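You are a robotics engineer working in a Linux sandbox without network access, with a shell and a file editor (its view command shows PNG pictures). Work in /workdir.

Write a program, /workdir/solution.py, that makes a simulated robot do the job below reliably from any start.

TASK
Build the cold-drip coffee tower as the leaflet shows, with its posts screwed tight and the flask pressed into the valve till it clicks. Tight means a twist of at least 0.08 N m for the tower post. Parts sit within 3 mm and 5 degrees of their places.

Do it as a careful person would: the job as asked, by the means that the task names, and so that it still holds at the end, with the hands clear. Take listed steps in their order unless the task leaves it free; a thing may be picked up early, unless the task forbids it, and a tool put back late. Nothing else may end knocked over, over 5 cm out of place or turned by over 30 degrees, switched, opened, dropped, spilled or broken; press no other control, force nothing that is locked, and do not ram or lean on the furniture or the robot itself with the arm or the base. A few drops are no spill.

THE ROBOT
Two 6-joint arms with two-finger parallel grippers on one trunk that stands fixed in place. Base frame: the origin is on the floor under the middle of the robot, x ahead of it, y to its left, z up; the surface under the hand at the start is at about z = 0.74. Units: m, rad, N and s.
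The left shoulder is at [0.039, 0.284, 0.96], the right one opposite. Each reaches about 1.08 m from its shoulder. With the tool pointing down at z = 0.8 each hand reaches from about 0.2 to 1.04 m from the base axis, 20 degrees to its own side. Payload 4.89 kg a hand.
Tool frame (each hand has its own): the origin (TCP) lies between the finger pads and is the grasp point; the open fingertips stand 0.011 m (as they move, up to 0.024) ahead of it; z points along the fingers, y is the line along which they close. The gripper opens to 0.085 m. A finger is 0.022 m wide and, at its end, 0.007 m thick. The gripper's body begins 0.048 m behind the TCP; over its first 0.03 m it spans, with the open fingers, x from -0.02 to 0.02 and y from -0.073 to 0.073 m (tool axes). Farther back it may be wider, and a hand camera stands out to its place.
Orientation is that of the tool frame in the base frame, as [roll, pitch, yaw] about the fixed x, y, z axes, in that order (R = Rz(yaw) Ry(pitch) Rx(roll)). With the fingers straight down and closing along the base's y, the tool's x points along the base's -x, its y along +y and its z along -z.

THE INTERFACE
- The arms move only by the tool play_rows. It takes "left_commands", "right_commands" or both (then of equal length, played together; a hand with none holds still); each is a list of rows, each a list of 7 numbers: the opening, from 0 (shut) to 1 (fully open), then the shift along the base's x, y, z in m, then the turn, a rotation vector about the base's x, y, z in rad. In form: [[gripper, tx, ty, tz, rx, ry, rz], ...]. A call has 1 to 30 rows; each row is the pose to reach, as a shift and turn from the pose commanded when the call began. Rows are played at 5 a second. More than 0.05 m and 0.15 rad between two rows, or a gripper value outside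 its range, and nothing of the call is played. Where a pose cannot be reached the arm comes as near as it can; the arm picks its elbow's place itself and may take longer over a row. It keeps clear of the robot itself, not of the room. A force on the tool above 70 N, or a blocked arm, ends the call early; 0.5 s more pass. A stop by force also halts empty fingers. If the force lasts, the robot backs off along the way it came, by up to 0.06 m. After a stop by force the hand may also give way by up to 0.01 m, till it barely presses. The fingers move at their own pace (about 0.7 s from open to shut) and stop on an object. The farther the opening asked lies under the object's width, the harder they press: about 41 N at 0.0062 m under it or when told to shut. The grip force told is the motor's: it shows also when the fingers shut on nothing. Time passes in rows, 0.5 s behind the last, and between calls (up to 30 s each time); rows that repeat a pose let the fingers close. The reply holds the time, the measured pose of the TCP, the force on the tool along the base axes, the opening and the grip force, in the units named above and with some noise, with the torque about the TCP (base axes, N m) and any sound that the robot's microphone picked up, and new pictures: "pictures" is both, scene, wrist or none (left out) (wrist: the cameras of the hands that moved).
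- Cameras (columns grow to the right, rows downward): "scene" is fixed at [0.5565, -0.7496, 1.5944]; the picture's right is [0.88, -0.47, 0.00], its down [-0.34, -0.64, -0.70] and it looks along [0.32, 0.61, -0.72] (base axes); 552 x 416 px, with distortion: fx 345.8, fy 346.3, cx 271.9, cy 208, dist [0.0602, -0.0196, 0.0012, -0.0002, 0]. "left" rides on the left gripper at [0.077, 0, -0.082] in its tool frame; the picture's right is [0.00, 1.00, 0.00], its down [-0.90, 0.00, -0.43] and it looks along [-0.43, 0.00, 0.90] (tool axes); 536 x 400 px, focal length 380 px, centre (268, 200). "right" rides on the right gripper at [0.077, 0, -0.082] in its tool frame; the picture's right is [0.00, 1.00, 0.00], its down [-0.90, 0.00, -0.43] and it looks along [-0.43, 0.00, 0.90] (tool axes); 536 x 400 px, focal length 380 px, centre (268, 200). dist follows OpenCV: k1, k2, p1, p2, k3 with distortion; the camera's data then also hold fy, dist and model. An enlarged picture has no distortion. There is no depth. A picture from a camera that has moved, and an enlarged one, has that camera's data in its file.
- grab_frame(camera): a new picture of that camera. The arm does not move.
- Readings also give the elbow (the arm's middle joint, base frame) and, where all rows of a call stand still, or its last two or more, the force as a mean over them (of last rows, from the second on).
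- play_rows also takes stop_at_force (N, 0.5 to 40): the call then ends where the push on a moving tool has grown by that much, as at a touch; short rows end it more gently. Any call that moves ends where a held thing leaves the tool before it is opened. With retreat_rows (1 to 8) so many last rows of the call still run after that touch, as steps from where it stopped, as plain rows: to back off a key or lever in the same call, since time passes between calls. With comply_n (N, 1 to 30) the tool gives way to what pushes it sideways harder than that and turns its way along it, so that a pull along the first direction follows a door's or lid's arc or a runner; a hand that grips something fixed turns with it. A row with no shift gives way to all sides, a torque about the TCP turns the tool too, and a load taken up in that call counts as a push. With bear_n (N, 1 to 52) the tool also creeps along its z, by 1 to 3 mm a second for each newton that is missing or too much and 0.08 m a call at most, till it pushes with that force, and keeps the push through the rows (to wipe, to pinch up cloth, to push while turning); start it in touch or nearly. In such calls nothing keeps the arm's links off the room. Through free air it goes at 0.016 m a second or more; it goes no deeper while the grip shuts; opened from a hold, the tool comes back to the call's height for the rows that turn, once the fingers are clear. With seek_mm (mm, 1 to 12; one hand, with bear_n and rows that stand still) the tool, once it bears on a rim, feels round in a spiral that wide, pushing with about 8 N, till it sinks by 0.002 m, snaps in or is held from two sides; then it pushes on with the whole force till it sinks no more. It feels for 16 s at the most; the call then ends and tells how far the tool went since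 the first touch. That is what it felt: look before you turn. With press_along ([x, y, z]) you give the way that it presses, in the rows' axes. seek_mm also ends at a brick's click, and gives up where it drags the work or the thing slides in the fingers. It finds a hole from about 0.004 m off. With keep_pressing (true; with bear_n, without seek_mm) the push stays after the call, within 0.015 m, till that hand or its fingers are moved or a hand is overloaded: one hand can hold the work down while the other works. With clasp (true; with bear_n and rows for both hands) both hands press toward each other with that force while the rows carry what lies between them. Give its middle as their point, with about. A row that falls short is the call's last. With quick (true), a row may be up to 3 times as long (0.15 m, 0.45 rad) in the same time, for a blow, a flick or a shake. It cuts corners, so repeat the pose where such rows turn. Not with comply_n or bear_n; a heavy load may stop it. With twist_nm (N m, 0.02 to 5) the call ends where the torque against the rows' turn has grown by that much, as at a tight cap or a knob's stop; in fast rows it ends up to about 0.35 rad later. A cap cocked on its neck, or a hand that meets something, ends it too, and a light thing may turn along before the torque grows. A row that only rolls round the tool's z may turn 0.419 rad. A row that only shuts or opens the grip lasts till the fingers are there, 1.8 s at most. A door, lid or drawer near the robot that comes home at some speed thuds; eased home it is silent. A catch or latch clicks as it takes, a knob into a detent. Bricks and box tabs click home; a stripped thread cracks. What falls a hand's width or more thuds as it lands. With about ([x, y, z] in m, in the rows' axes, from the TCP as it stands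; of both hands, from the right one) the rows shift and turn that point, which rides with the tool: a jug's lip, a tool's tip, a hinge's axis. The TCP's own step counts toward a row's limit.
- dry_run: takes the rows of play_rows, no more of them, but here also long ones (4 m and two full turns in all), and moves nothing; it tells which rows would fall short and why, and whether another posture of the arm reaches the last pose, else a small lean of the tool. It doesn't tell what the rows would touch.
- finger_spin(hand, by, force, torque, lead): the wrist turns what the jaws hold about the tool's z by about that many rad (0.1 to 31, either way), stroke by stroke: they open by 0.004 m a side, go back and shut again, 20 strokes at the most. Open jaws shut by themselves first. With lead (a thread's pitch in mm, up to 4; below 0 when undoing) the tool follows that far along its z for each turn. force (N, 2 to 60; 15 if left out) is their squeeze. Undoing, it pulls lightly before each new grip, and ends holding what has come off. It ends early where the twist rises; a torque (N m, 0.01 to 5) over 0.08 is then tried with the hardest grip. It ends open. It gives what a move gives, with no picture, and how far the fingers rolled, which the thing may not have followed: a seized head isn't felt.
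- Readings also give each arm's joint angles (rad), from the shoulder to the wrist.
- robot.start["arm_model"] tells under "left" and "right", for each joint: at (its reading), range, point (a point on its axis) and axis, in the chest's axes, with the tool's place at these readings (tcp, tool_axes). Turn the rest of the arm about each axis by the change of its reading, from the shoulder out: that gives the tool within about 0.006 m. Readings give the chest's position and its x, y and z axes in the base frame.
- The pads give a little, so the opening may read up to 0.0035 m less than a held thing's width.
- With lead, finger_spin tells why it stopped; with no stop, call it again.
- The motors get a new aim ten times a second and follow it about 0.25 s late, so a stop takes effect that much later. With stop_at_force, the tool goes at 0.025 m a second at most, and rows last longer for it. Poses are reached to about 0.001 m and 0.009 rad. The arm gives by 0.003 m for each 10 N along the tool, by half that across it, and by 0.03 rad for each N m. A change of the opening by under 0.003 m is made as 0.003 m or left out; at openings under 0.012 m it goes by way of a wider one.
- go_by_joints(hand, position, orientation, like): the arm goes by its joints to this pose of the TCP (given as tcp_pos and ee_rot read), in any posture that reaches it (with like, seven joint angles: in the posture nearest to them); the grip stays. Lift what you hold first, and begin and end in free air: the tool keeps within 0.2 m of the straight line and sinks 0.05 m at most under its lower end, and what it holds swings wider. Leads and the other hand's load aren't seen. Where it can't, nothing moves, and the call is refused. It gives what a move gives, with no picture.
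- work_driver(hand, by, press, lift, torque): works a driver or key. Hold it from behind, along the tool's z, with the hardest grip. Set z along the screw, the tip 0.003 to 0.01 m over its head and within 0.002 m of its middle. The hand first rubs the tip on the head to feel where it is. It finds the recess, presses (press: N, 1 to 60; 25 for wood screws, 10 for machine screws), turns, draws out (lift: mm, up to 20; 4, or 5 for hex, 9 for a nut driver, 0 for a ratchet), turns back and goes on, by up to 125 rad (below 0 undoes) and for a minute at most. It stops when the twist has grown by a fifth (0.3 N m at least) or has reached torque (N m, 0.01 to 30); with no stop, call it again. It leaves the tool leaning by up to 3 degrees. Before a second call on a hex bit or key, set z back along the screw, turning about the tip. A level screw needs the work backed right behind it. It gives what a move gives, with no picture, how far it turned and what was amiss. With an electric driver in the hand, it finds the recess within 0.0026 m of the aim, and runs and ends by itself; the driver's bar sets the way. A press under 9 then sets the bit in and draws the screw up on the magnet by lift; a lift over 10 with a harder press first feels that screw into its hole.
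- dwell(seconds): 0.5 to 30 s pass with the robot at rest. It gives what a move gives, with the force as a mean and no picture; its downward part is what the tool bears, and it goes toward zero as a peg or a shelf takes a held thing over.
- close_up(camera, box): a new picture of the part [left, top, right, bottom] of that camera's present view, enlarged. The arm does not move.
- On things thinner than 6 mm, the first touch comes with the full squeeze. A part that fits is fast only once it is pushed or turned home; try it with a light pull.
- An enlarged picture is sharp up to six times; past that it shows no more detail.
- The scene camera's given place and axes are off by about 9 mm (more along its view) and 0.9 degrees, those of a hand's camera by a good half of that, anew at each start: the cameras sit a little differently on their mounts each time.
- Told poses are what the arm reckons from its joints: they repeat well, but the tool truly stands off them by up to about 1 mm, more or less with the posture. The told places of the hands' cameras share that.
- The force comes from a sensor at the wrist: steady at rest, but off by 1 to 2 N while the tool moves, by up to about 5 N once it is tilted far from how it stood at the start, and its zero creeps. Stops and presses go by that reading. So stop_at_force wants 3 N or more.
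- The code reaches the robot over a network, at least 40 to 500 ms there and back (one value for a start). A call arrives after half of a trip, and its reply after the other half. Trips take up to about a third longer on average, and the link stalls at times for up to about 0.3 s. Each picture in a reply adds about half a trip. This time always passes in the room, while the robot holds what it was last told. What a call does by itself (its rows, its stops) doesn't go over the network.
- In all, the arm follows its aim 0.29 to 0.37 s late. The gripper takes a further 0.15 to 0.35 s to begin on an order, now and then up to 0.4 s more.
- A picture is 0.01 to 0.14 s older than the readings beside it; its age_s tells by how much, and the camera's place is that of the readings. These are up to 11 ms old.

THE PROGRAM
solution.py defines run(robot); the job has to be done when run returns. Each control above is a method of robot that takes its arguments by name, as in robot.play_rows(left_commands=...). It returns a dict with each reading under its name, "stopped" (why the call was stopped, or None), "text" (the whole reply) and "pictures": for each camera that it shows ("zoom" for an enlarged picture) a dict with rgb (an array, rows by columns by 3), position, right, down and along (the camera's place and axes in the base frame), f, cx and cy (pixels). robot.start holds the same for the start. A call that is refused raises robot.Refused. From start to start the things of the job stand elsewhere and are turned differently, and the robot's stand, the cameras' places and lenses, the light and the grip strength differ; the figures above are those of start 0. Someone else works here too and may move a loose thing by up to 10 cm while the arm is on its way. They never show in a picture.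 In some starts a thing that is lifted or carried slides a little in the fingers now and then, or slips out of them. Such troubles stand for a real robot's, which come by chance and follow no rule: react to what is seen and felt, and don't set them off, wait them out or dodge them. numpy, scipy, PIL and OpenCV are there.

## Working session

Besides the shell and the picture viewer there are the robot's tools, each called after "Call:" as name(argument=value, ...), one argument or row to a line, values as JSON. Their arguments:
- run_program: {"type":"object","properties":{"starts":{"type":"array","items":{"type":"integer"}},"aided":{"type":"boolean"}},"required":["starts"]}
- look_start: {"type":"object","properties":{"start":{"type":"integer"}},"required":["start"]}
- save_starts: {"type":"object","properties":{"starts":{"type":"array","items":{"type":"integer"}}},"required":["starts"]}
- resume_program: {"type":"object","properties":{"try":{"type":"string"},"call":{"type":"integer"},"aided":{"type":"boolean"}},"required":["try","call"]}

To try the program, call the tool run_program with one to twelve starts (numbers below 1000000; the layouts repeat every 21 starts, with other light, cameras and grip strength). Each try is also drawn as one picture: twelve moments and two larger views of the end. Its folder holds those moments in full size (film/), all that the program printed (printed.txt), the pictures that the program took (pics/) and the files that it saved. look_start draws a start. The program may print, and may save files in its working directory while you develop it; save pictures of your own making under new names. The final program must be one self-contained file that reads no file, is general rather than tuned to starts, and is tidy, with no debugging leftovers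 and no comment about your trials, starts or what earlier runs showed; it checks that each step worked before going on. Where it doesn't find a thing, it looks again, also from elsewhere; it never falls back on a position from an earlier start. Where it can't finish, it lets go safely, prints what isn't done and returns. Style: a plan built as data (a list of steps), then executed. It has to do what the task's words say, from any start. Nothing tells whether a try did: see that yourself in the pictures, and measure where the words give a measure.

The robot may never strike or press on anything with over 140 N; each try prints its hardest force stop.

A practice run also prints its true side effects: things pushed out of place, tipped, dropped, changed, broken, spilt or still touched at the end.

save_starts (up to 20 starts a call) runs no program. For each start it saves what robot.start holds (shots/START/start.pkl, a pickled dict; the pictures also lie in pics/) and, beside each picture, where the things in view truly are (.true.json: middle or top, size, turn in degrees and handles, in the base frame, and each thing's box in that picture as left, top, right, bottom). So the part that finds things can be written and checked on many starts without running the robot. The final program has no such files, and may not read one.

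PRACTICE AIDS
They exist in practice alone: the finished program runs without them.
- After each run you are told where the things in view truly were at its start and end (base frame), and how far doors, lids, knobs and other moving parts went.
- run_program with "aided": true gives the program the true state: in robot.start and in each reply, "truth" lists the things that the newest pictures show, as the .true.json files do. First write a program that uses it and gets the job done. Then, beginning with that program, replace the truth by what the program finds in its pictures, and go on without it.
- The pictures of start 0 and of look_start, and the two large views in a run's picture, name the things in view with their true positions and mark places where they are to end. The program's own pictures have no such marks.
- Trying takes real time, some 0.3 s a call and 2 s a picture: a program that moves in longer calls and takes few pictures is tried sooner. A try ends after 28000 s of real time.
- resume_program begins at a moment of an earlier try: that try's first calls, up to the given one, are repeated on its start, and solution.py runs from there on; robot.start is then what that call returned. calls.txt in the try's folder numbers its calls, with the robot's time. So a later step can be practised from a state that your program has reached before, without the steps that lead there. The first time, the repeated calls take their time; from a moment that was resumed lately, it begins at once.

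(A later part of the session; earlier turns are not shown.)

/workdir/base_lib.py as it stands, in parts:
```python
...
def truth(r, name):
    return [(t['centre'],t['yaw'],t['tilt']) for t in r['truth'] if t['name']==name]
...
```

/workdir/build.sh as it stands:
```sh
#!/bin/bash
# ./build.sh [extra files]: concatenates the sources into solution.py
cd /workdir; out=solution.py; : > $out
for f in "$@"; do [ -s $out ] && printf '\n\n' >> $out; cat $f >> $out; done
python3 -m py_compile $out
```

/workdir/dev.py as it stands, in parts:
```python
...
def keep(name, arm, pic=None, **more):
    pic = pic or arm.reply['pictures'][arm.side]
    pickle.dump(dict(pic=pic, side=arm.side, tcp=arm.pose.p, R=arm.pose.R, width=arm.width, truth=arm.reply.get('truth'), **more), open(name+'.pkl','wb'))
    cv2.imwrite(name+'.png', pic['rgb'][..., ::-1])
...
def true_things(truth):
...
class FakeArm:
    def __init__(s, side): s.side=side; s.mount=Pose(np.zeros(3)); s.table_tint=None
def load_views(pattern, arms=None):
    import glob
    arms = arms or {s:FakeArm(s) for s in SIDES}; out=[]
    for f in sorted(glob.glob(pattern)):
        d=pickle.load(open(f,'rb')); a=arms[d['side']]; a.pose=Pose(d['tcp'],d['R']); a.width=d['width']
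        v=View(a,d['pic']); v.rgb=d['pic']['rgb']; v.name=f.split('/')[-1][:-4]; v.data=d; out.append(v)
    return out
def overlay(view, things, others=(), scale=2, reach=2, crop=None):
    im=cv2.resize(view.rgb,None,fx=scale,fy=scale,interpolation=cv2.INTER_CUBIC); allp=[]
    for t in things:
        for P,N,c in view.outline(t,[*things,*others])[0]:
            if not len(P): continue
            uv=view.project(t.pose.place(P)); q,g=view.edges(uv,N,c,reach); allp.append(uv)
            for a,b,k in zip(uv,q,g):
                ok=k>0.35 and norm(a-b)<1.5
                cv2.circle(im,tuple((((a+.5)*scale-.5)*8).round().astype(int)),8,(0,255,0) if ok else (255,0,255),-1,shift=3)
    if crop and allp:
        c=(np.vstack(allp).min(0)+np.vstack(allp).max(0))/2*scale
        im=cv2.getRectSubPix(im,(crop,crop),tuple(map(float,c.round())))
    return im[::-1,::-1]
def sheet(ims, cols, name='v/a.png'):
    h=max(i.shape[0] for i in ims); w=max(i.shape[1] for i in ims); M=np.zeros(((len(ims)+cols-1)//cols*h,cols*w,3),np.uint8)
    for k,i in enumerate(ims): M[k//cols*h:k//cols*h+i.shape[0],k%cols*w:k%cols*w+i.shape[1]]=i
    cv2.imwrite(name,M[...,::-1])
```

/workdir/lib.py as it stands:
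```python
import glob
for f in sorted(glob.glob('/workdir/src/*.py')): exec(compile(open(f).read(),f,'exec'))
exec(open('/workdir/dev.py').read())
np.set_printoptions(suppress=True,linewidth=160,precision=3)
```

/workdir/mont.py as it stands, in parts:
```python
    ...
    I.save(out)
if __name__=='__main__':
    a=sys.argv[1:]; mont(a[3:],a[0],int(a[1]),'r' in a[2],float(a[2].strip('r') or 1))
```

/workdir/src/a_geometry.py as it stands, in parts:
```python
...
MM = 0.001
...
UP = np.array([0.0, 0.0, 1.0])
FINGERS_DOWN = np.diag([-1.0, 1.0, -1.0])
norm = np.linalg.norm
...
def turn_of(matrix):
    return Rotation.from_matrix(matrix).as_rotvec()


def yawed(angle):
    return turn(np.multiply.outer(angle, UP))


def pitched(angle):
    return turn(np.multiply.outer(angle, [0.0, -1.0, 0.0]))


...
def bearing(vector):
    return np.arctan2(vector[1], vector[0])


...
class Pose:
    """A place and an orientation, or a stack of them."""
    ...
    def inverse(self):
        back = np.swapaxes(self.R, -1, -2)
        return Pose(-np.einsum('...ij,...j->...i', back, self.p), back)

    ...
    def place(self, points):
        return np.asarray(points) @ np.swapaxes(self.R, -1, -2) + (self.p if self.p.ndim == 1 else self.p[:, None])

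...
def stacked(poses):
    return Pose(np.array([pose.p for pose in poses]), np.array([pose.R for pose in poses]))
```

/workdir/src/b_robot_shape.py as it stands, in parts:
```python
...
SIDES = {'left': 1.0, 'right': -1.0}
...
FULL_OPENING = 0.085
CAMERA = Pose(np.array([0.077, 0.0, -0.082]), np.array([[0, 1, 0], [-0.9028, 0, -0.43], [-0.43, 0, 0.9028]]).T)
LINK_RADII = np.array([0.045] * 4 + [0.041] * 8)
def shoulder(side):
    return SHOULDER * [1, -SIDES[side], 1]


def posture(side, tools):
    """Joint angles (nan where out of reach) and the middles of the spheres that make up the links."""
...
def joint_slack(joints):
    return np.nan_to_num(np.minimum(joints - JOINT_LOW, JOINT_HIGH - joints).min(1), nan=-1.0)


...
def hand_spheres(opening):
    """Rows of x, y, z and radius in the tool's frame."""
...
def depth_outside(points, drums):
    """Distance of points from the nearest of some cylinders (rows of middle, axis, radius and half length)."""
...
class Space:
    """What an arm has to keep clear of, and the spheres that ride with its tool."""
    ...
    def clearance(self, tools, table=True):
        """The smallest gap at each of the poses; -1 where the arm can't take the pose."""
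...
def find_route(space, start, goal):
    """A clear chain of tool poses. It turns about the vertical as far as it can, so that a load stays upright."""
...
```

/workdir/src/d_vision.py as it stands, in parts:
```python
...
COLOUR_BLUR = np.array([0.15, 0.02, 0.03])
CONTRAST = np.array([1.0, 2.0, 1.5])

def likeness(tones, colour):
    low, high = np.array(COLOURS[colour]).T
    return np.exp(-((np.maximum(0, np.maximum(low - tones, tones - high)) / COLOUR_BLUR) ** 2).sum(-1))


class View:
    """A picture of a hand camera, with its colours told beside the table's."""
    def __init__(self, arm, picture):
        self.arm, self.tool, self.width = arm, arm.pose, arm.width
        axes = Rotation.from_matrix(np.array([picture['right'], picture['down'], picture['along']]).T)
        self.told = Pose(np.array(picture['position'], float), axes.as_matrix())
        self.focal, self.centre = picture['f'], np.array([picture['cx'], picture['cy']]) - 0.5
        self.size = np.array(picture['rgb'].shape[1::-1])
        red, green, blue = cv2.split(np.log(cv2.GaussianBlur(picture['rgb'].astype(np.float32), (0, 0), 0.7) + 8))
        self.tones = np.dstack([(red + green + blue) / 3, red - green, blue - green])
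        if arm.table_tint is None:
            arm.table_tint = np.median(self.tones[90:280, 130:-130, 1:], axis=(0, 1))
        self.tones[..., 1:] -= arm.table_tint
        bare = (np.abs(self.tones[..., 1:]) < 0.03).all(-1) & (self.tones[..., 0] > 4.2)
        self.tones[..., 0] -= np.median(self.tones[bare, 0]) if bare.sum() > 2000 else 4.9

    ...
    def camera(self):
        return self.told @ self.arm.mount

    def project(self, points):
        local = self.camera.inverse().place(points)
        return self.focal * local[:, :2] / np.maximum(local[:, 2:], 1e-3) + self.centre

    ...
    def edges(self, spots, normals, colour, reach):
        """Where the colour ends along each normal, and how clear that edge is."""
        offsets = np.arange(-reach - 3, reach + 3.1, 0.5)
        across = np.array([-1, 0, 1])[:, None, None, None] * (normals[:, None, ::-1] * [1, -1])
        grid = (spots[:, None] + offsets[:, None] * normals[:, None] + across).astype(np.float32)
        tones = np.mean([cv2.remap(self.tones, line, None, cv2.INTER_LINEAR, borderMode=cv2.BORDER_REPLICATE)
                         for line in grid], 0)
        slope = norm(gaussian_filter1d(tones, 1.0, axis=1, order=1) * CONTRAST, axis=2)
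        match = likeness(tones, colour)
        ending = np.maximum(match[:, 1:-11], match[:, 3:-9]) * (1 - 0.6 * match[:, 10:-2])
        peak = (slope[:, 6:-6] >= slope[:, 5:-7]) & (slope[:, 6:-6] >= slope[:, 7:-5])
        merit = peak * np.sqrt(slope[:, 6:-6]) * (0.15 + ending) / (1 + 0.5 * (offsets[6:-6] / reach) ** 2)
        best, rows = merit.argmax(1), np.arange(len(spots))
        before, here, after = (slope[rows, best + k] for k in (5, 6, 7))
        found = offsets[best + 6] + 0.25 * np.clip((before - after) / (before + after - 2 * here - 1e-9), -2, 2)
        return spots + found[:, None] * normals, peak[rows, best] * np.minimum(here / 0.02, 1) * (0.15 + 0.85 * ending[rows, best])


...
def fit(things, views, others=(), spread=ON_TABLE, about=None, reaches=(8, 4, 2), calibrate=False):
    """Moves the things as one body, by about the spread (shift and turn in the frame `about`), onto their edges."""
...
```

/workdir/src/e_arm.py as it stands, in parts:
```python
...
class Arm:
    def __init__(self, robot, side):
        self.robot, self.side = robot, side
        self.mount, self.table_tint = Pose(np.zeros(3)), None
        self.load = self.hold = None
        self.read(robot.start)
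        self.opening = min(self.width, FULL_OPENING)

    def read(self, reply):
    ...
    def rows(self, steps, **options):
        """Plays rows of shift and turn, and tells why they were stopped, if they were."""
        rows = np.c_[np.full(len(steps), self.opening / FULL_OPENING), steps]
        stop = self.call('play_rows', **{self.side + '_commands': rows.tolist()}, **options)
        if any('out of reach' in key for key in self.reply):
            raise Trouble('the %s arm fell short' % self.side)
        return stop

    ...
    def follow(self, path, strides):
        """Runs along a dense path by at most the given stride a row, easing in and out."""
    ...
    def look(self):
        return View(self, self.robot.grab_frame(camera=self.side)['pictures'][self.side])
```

```bash
cd /workdir && python3 - <<'E'
s=open('src/d_vision.py').read()
s=s.replace("""        axes = Rotation.from_matrix(np.array([picture['right'], picture['down'], picture['along']]).T)
        self.told = Pose(np.array(picture['position'], float), axes.as_matrix())
""","")
s=s.replace("return self.told @ self.arm.mount","return self.tool @ self.arm.mount")
open('src/d_vision.py','w').write(s)
s=open('src/e_arm.py').read()
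s=s.replace("Pose(np.zeros(3)), None","CAMERA, None")
s=s.replace("""        return View(self, self.robot.grab_frame(camera=self.side)['pictures'][self.side])
""","""        self.rows(np.zeros((1, 6)), pictures='wrist')
        return View(self, self.reply['pictures'][self.side])
""")
open('src/e_arm.py','w').write(s)
s=open('src/b_robot_shape.py').read()
s=s.replace("CAMERA = Pose(np.array([0.077, 0.0, -0.082]), np.array([[0, 1, 0], [-0.9028, 0, -0.43], [-0.43, 0, 0.9028]]).T)","CAMERA = Pose(np.array([0.077, 0.0, -0.082]), pitched(np.arcsin(0.43)) @ yawed(np.pi / 2))")
open('src/b_robot_shape.py','w').write(s)
s=open('dev.py').read()
s=s.replace("s.mount=Pose(np.zeros(3))","s.mount=CAMERA")
open('dev.py','w').write(s)
E
python3 -c "
exec(open('lib.py').read()); print(CAMERA.R.T)"
cat > exp3.py <<'E'
def travel(arm, goal, drums):
    space=Space(arm.side, drums, hand_spheres(arm.opening))
    path=find_route(space, arm.pose, goal)
    arm.follow(path, np.clip(0.8*space.clearance(path)[1:],0.008,0.04))
def run(robot):
    arms={s:Arm(robot,s) for s in SIDES}
    things=true_things(robot.start['truth']); pickle.dump(robot.start['truth'],open('truth.pkl','wb'))
    fixed=np.array([[0.735,-0.30,0.752,0,0,1,0.055,0.012],[0.866,0.43,0.76,0,0,1,0.1,0.02],[1.15,-0.2,0.8,0,1,0,0.13,0.4]])
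    drums=np.vstack([t.drums() for t in things]+[fixed])
    park={s:Pose(np.array([0.45,0.55*SIDES[s],1.12]),FINGERS_DOWN) for s in SIDES}
    travel(arms['left'],park['left'],drums)
    for side in ('right','left'):
        arm=arms[side]; s=SIDES[side]; arm.read(robot.dwell(seconds=0.5)); n=0
        def shot(tag,P=None,size=0):
            nonlocal n
            v=arm.look(); pic=arm.reply['pictures'][side]; keep(f'{side}_{n:02d}_{tag}',arm,pic); n+=1
            D=Pose(np.array(pic['position']),Rotation.from_matrix(np.array([pic['right'],pic['down'],pic['along']]).T).as_matrix())@CAMERA.inverse()
            if tag=='cal': print(side,((D.p-arm.pose.p)*1000).round(1),(turn_of(D.R@arm.pose.R.T)*1000).round(1))
            if P is not None:
                u,w=v.project(P[None])[0]; h=max(34,size*380/norm(P-v.camera.p)/2); u=np.clip(u,h*1.34,536-h*1.34); w=np.clip(w,h,400-h)
                keep(f'{side}_{n:02d}_{tag}_z',arm,robot.close_up(camera=side,box=[int(u-h*1.34),int(w-h),int(u+h*1.34),int(w+h)])['pictures']['zoom']); n+=1
            return v
        travel(arm,Pose(np.array([0.57,s*0.2,1.14]),FINGERS_DOWN),drums); shot('survey')
        space=Space(side,drums,hand_spheres(0.085)); base=things[0]
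        top=base.pose.p+0.024*UP; az=bearing(top-shoulder(side)); V=[]
        for dist in (0.30,0.13):
            for tilt in (0,0.2,0.35,0.5,0.65):
                R=yawed(az)@pitched(tilt)@FINGERS_DOWN@yawed(np.array([-2.0,0,2.0]))
                P=Pose(top-dist*R[:,:,2],R)
                if (space.clearance(P)>0.015).all() and (joint_slack(posture(side,P)[0])>0.15).all(): break
            for k in ((0,1,2) if dist>0.2 else (2,1,0)):
                travel(arm,P[k],drums); V.append(shot('cal'))
        fit([base],V,things,reaches=(16,12,8,4,2,2),calibrate=True)
        names=['carafe','cup','funnel','valve','lid','flask'] if side=='right' else ['spreader','finial','large holder','small holder','post']
        for name in names:
            t=[t for t in things if t.kind.name==name][-1 if name=='post' else 0]; others=np.vstack([o.drums() for o in things if o is not t]+[fixed])
            aims=[(t.pose.place(np.array([0,0,t.kind.height/2])),max(t.kind.height*1.25,t.kind.radius*1.7))] if name!='post' else [(t.pose.place(np.array([0,0,z])),0.06) for z in (0.14,0.28)]
            for P,size in aims:
                for elevs in ([(0.0,0.1,0.15,0.2,0.3,0.45),(1.4,1.2,1.0)] if name not in('post','flask') else [(0,0.1,0.2,0.3)] if name=='post' else [(1.5,1.4,1.3)]):
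                    done=False
                    for el in elevs:
                        for d in (0.22,0.3,0.4):
                            for a in np.array([0,1,-1,2,-2,3,-3,4,-4,5,-5,6,-6])*0.25+bearing(P-shoulder(side)):
                                for roll in (0,np.pi,2.6,-2.6):
                                    C=yawed(a)@pitched(np.pi/2-el)@FINGERS_DOWN@yawed(np.pi/2+roll); G=Pose(P-d*C[:,2],C)@CAMERA.inverse()
                                    line=P-np.linspace(-0.12 if el<1 else 0,d,30)[:,None]*C[:,2]
                                    if done or G.p[0]<0.4 or (el<1 and depth_outside(line,others[:-1]).min()<min(t.kind.radius,0.03)): continue
                                    if space.clearance(stacked([G]))[0]>0.012 and joint_slack(posture(side,stacked([G]))[0])[0]>0.1:
                                        try: travel(arm,G,drums); shot(name.replace(' ',''),P,size); done=True; print(name,el,d,end='; ')
                                        except Trouble as e: print(name,e)
        travel(arm,park[side],drums)
E
./build.sh src/[a-e]_*.py dev.py exp3.py
```

```text
[[ 0.     1.     0.   ]
 [-0.903  0.    -0.43 ]
 [-0.43   0.     0.903]]
```

Call:
run_program(
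  starts=[3],
  aided=true,
)

```text
start 3: the program ran to its end; ended at 251 s after 100 calls; force stops 0; side effects: none; picture: runs/015_start3/film.png
truly, at the start (base frame, m): weighted tower base middle [0.93, 0.122, 0.752], turned -111.0 degrees; brass finial middle [0.609, 0.153, 0.751], turned 78.0 degrees; brass finial middle [0.749, 0.143, 0.751], turned -78.0 degrees; brass finial middle [0.579, -0.109, 0.751], turned 84.0 degrees; large cup holder middle [0.683, 0.337, 0.747], turned -117.0 degrees; small cup holder middle [0.676, 0.579, 0.747], turned 49.0 degrees; glass carafe middle [0.734, -0.096, 0.79], turned 54.0 degrees; china funnel middle [0.638, -0.314, 0.751], turned 11.0 degrees; grounds cup middle [0.763, -0.21, 0.789], turned 174.0 degrees; drip spreader middle [0.676, 0.103, 0.762], turned -149.0 degrees; drip valve middle [0.862, -0.068, 0.766], turned 25.0 degrees; flask lid middle [0.893, -0.314, 0.75], turned 155.0 degrees; tower post middle [0.874, 0.485, 0.894], turned -98.0 degrees; tower post middle [0.866, 0.43, 0.894], turned -98.0 degrees; tower post middle [0.858, 0.376, 0.894], turned -98.0 degrees; water flask middle [0.761, -0.37, 0.783], turned 76.0 degrees
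truly, at the end (base frame, m): weighted tower base middle [0.93, 0.122, 0.752], turned -111.0 degrees; brass finial middle [0.609, 0.153, 0.751], turned 78.0 degrees; brass finial middle [0.579, -0.109, 0.751], turned 84.0 degrees; large cup holder middle [0.683, 0.337, 0.747], turned -117.0 degrees; small cup holder middle [0.676, 0.579, 0.747], turned 49.0 degrees; glass carafe middle [0.734, -0.096, 0.79], turned 54.0 degrees; china funnel middle [0.638, -0.314, 0.751], turned 11.0 degrees; grounds cup middle [0.763, -0.21, 0.789], turned 174.0 degrees; drip valve middle [0.862, -0.068, 0.766], turned 25.0 degrees; flask lid middle [0.893, -0.314, 0.75], turned 155.0 degrees; tower post middle [0.874, 0.485, 0.894], turned -98.0 degrees; tower post middle [0.866, 0.43, 0.894], turned -98.0 degrees; tower post middle [0.858, 0.376, 0.894], turned -98.0 degrees; water flask middle [0.761, -0.37, 0.783], turned 76.0 degrees
right [ 0.5  0.4 -0.2] [ 0.8 -1.6  0.8]
right [0.6 0.2 0.2] [-0.6 -1.   2.3]
right [ 0.7 -0.3  0.2] [ 0.2 -1.8  1.5]
right [ 0.7  0.1 -0. ] [-0.4 -2.1  1.1]
right [0.6 0.6 0.4] [-1.1 -1.2  1.3]
right [0.2 0.3 0.1] [ 0.  -1.7  1.6]
carafe 0.0 0.22; carafe 1.4 0.22; cup 0.0 0.22; cup 1.4 0.22; funnel 0.1 0.22; funnel 1.4 0.22; valve 0.0 0.3; valve 1.4 0.22; lid 0.1 0.22; lid 1.4 0.22; flask 1.5 0.22; left [-0.4 -1.3 -1. ] [-0.4 -0.5  0.5]
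left [ 0.1 -1.1 -0.5] [-0.4 -1.6  0.7]
left [-0.2 -1.7 -0.7] [-1.2 -1.1  0.6]
left [-0.4 -1.5 -1. ] [-0.7 -1.   0.8]
left [ 0.  -1.7 -1. ] [-1.  -0.8  0.1]
left [-0.2 -1.6 -1. ] [-1.5 -1.6  0.3]
spreader 0.1 0.22; spreader 1.4 0.22; finial 0.1 0.22; finial 1.4 0.22; large holder 0.1 0.22; large holder 1.4 0.22; small holder 0.1 0.22; small holder 1.4 0.22; post 0 0.22; post 0 0.22;
```

```bash
cd /workdir && cat > t.py <<'E'
exec(open('lib.py').read())
for run in ('014','015'):
  V=load_views(f'runs/{run}_start3/*_cal.pkl'); S=load_views(f'runs/{run}_start3/*_survey.pkl'); tr=pickle.load(open('runs/014_start3/truth.pkl','rb'))
  arms={s:FakeArm(s) for s in SIDES}; load_views(f'runs/{run}_start3/*_survey.pkl',arms); V=load_views(f'runs/{run}_start3/*_cal.pkl',arms)
  for mode in ('tcp','told'):
   for side in SIDES:
    W=[v for v in V if v.arm.side==side]; W[0].arm.mount=CAMERA
    if mode=='told':
        for v in W: pic=v.data['pic']; v.tool=Pose(np.array(pic['position']),Rotation.from_matrix(np.array([pic['right'],pic['down'],pic['along']]).T).as_matrix())@CAMERA.inverse()
    T=true_things(tr); base=T[0]; p0=base.pose.p.copy()
    m=fit([base],W,T,reaches=(16,12,8,4,2,2),calibrate=True)
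    a=W[0].arm; M=CAMERA.inverse()@a.mount; keepb=base.pose; E=[]
    for v in W:
        base.pose=keepb; m=fit([base],[v],T,reaches=(4,2),spread=np.array([.02,.02,.02,1e-6,1e-6,.3])); E.append([*(base.pose.p-keepb.p)*1000,(base.pose.yaw-keepb.yaw)*1000])
    print(run,mode,side,'base',((keepb.p-p0)*1000)[:2].round(2),'mount',(M.p*1000).round(2),(turn_of(M.R)*1000).round(1),'scatter',np.std(E,0).round(2),np.array(E)[:,2].round(2))
E
python3 t.py
```

```text
014 tcp left base [-0.24 -0.27] mount [2.68 1.72 0.36] [-10.5   3.5   5.5] scatter [0.3  0.25 0.77 2.93] [-1.38 -1.04 -1.23  0.71 -0.1   0.07]
014 tcp right base [0.15 0.11] mount [-2.16  1.47 -0.53] [12.5 -6.4  4.5] scatter [0.21 0.37 0.85 2.18] [-1.62 -1.37 -1.56  0.24 -0.08  0.31]
014 told left base [-0.31 -1.52] mount [ 1.43  3.03 -0.39] [-7.5  8.   0.4] scatter [0.35 0.13 0.54 0.99] [-1.08 -0.95 -0.93  0.11  0.15  0.03]
014 told right base [0.93 0.43] mount [-2.78  1.06 -0.3 ] [12.9 -4.2 -0.5] scatter [0.34 0.23 0.86 1.72] [-1.68 -1.54 -1.23  0.33 -0.07  0.31]
015 tcp left base [-0.13 -0.03] mount [0.88 2.49 0.35] [-8.5 10.8 -3.1] scatter [0.21 0.2  0.59 1.74] [-1.12 -1.12 -0.92  0.08  0.13  0.16]
015 tcp right base [-0.02  0.04] mount [-2.58  1.14 -0.54] [12.5 -4.2 -0.2] scatter [0.44 0.23 0.88 4.42] [-1.53 -1.47 -1.74  0.37 -0.06  0.17]
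015 told left base [-0.29 -1.66] mount [ 1.9   3.42 -0.44] [-6.3  7.2 -2.6] scatter [0.28 0.09 0.43 1.6 ] [-0.9  -0.7  -0.73 -0.03  0.07  0.15]
015 told right base [0.89 0.41] mount [-3.07  0.61 -0.41] [11.9 -2.7 -0.9] scatter [0.46 0.26 0.89 4.62] [-1.76 -1.46 -1.56  0.32  0.02  0.18]
```

```bash
cd /workdir && python3 - <<'E'
s=open('src/d_vision.py').read()
old=s[s.index("        red, green, blue = cv2.split"):s.index("        if arm.table_tint is None")]
new="""        self.rgb = cv2.GaussianBlur(picture['rgb'].astype(np.float32), (0, 0), 0.7)
        red, green, blue = cv2.split(np.log(self.rgb + 8))
        self.tones = np.dstack([(red + green + blue) / 3, red - green, blue - green])
"""
s=s.replace(old,new)
old=s[s.index("        tones = np.mean([cv2.remap"):s.index("        ending = ")]
new="""        rgb, tones = (np.mean([cv2.remap(image, line, None, cv2.INTER_LINEAR, borderMode=cv2.BORDER_REPLICATE)
                               for line in grid], 0) for image in (self.rgb, self.tones))
        change = gaussian_filter1d(rgb, 1.0, axis=1, order=1) / (rgb.mean((1, 2), keepdims=True) + 8)
        slope = norm(change @ CONTRAST, axis=2)
        match = likeness(tones, colour)
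"""
s=s.replace(old,new)
s=s.replace("CONTRAST = np.array([1.0, 2.0, 1.5])","CONTRAST = np.array([[1 / 3, 1 / 3, 1 / 3], [2, -2, 0], [0, -1.5, 1.5]]).T")
open('src/d_vision.py','w').write(s)
s=open('dev.py').read()
s=s.replace("v.rgb=d['pic']['rgb']","v.raw=d['pic']['rgb']").replace("cv2.resize(view.rgb","cv2.resize(view.raw")
open('dev.py','w').write(s)
s=open('t.py').read()
s=s.replace("np.array(E)[:,2].round(2))","np.array(E)[:,2].round(2),'axis',((M.place(CAMERA.inverse().place(np.array([[0,0,0],[0,0,.1],[0,0,.3]])))-CAMERA.inverse().place(np.array([[0,0,0],[0,0,.1],[0,0,.3]])))@CAMERA.R.T*1000)[:,:2].round(2).ravel())")
open('t.py','w').write(s)
E
python3 t.py
```

```text
014 tcp left base [-0.21 -0.28] mount [2.66 1.75 0.72] [-10.1   3.4   6. ] scatter [0.21 0.28 0.53 3.  ] [-0.92 -0.51 -0.89  0.61 -0.16 -0.  ] axis [-2.71  2.81 -3.72  3.37 -5.74  4.49]
014 tcp right base [0.14 0.11] mount [-2.21  1.58 -0.09] [13.2 -6.2  4.1] scatter [0.15 0.28 0.53 2.43] [-1.01 -0.9  -0.93  0.17 -0.07  0.19] axis [-0.3  -3.01  1.03 -3.38  3.67 -4.14]
014 told left base [-0.31 -1.56] mount [ 1.36  2.95 -0.08] [-7.3  8.6 -1. ] scatter [0.25 0.13 0.28 0.98] [-0.59 -0.4  -0.56  0.04  0.1  -0.05] axis [-3.22  2.32 -3.96  3.06 -5.42  4.53]
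014 told right base [0.95 0.41] mount [-2.75  1.    0.08] [13.1 -4.3 -0.8] scatter [0.24 0.18 0.55 1.02] [-1.04 -1.01 -0.61  0.3  -0.04  0.24] axis [ 0.14 -3.18  1.45 -3.6   4.07 -4.44]
015 tcp left base [-0.13 -0.09] mount [0.77 2.53 0.67] [-8.  11.5 -4.7] scatter [0.11 0.19 0.33 2.06] [-0.63 -0.59 -0.56 -0.01  0.12  0.1 ] axis [-3.22  2.16 -4.02  3.   -5.62  4.68]
015 tcp right base [0.02 0.05] mount [-2.53  1.2  -0.13] [13.  -4.3 -0.4] scatter [0.34 0.18 0.57 3.76] [-0.87 -0.98 -1.13  0.34 -0.08  0.07] axis [ 0.05 -2.98  1.35 -3.39  3.96 -4.19]
015 told left base [-0.3  -1.71] mount [ 1.78  3.43 -0.12] [-5.9  8.  -4.4] scatter [0.19 0.09 0.19 1.98] [-0.43 -0.16 -0.37 -0.11  0.05  0.06] axis [-3.53  2.79 -4.12  3.32 -5.3   4.39]
015 told right base [0.96 0.4 ] mount [-3.13  0.58 -0.03] [12.2 -2.4 -1.8] scatter [0.33 0.17 0.58 2.51] [-1.1  -0.95 -0.92  0.33  0.    0.1 ] axis [ 0.5  -3.32  1.72 -3.61  4.17 -4.2 ]
```

```bash
cd /workdir && cat > prof.py <<'E'
exec(open('lib.py').read())
arms={s:FakeArm(s) for s in SIDES}; load_views('runs/015_start3/*_survey.pkl',arms); V=load_views('runs/015_start3/*_*_*.pkl',arms)
T=true_things(pickle.load(open('runs/014_start3/truth.pkl','rb')))
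for side in SIDES: fit([T[0]],[v for v in V if v.arm.side==side and 'cal' in v.name],T,reaches=(16,12,8,4,2,2),calibrate=True)
def thing(name): return [t for t in T if t.kind.name==name][-1 if name=='post' else 0]
def views(name,z): return [v for v in V if '_'+name.replace(' ','') in v.name and v.name.endswith('_z')==z]
def rectify(v,t,z0,z1,r,ppm):
    d=t.pose.inverse().place(v.camera.p); side=np.array([-d[1],d[0],0]); side/=norm(side)
    a,b=np.meshgrid(np.arange(-r,r,1/ppm),np.arange(z1,z0,-1/ppm)); P=t.pose.place(a.reshape(-1,1)*MM*side+b.reshape(-1,1)*MM*UP)
    im=cv2.remap(v.raw,v.project(P).reshape(*a.shape,2).astype(np.float32),None,cv2.INTER_CUBIC)
    im=(255*(im/255.)**0.7).astype(np.uint8)
    for z in range(int(np.ceil(z0/5))*5,int(z1),5):
        y=int(round((z1-z)*ppm)); im[y:y+1,::4]=(0,0,255) if z%10 else (255,0,0)
        if z%10==0: cv2.putText(im,str(z),(0,y-2),0,0.45,(255,255,0),1)
    for x in range(-int(r/5)*5,int(r),5):
        im[::4,int(round((x+r)*ppm))]=(0,0,255) if x%10 else (255,0,0)
    return im
if __name__=='__main__':
  for name in ['carafe','cup','funnel','valve','lid','spreader','finial','large holder','small holder']:
    t=thing(name); p0=t.pose.p; m=fit([t],views(name,False),T); print(name,m,((t.pose.p-p0)*1000).round(1))
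  sheet([rectify(views(n,True)[0],thing(n),-5,106,42,8) for n in ('carafe','cup')],2,'v/a.png')
  sheet([rectify(views(n,True)[0],thing(n),-4,56,31,9) for n in ('funnel','valve','lid','spreader','finial')]+[rectify(views('post',True)[0],thing('post'),110,170,31,9)],3,'v/b.png')
E
python3 prof.py
```

```text
carafe Match(seen=np.float64(1.0), support=np.float64(0.22802197802197802)) [-0.2 -0.2  0. ]
cup Match(seen=np.float64(1.0), support=np.float64(0.7707808564231738)) [-0.2  0.3 -0. ]
funnel Match(seen=np.float64(1.0), support=np.float64(0.7)) [-0.1  0.2  0. ]
valve Match(seen=np.float64(1.0), support=np.float64(0.7787610619469026)) [0.3 0.6 0. ]
lid Match(seen=np.float64(1.0), support=np.float64(0.8245614035087719)) [0.2 0.5 0. ]
spreader Match(seen=np.float64(1.0), support=np.float64(0.007518796992481203)) [ 0.4 -0.9  0. ]
finial Match(seen=np.float64(1.0), support=np.float64(0.8723404255319149)) [-0.3 -0.1 -0. ]
large holder Match(seen=np.float64(1.0), support=np.float64(0.6850828729281768)) [ 0.  -0.2  0. ]
small holder Match(seen=np.float64(1.0), support=np.float64(0.7387862796833773)) [ 0.2 -0.2 -0. ]
```

View /workdir/v/a.png

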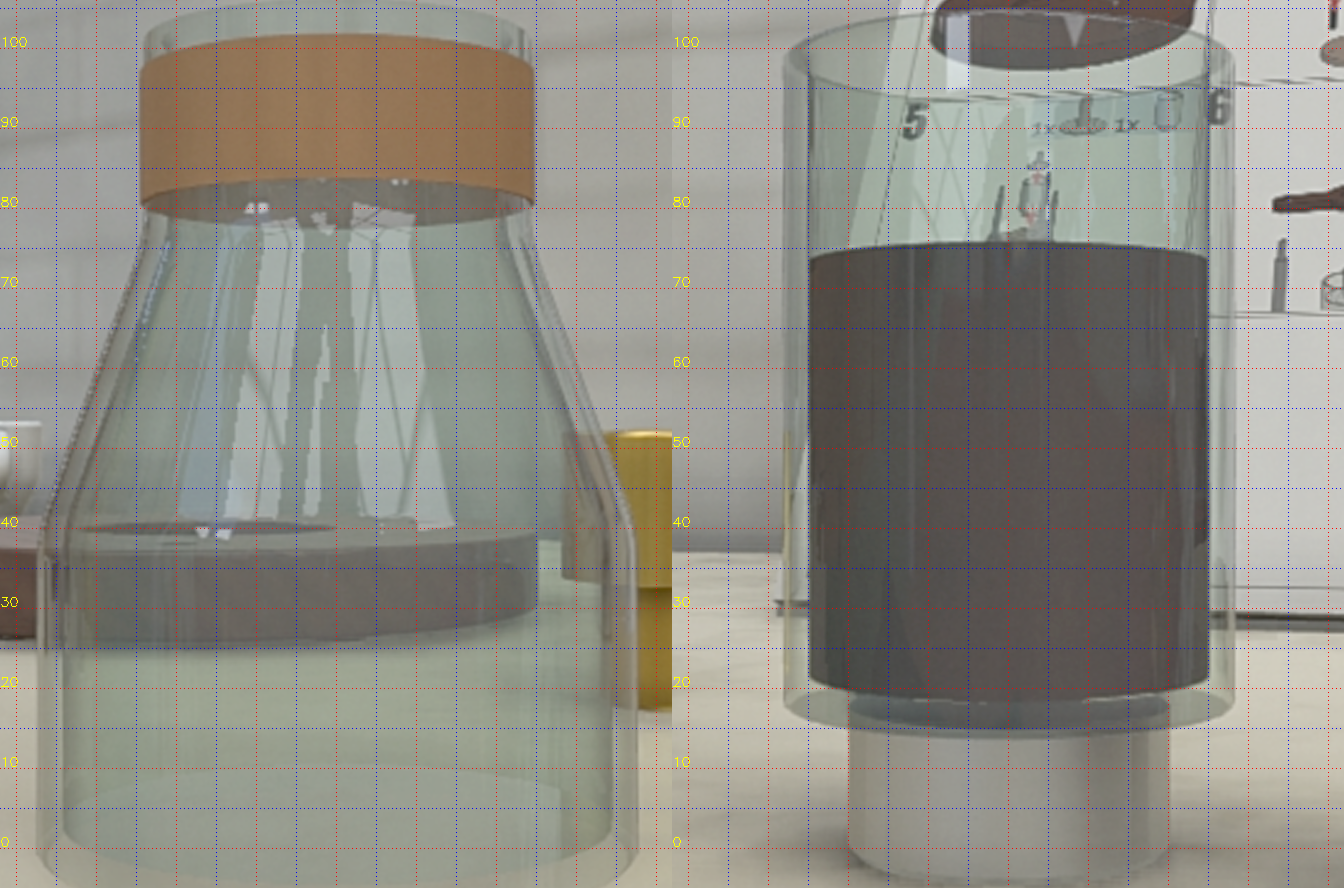

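View /workdir/v/b.png

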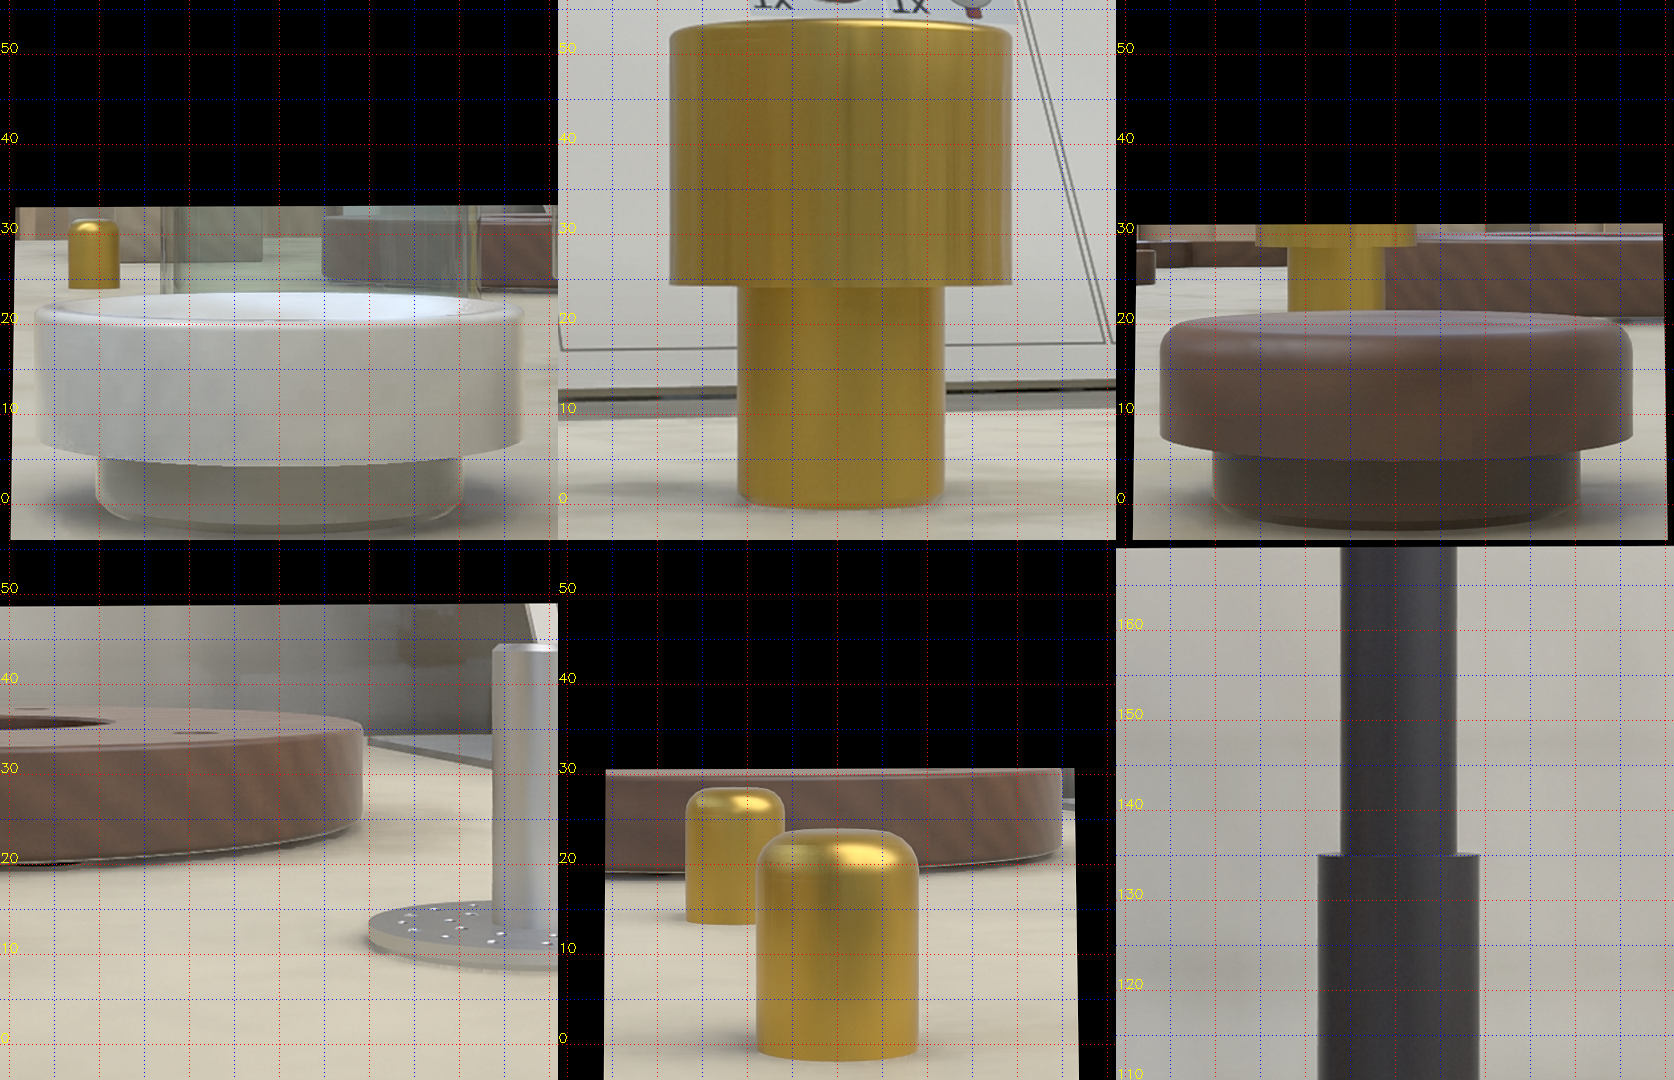

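```bash
cd /workdir && cat > t.py <<'E'
__name__='x'; exec(open('prof.py').read())
def top(v,t,z,r,ppm,at=(0,0)):
    a,b=np.meshgrid(np.arange(-r,r,1/ppm),np.arange(r,-r,-1/ppm)); P=t.pose.place(np.c_[a.ravel()+at[0],b.ravel()+at[1],np.full(a.size,z)]*MM)
    im=cv2.remap(v.raw,v.project(P).reshape(*a.shape,2).astype(np.float32),None,cv2.INTER_CUBIC); im=(255*(im/255.)**0.6).astype(np.uint8)
    for x in range(-int(r/5)*5,int(r),5):
        k=int(round((x+r)*ppm)); im[::4,k]=(0,0,255) if x%10 else (255,0,0); im[k,::4]=(0,0,255) if x%10 else (255,0,0)
    return im
for n in ('large holder','small holder','valve'): fit([thing(n)],views(n,False),T)
f=thing('flask'); v=views('flask',True)[0]; print(fit([f],views('flask',False),T,spread=np.array([.01,.01,1e-6,1e-6,1e-6,.1])),np.degrees(f.pose.tilt),f.pose.p)
L,S=thing('large holder'),thing('small holder')
sheet([top(views('large holder',True)[1],L,15,45,6,(45,0)),top(views('small holder',True)[1],S,15,45,6,(45,0)),top(views('valve',True)[1],thing('valve'),52,30,9),rectify(v,f,-5,130,48,6),rectify(views('post',True)[1],thing('post'),255,305,25,11),rectify(views('large holder',True)[0],L,-20,40,90,3.2)],3,'v/a.png')
E
python3 t.py
```

```text
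Match(seen=np.float64(1.0), support=np.float64(0.21266968325791855)) 83.25018777427341 [ 0.776 -0.312  0.776]
```

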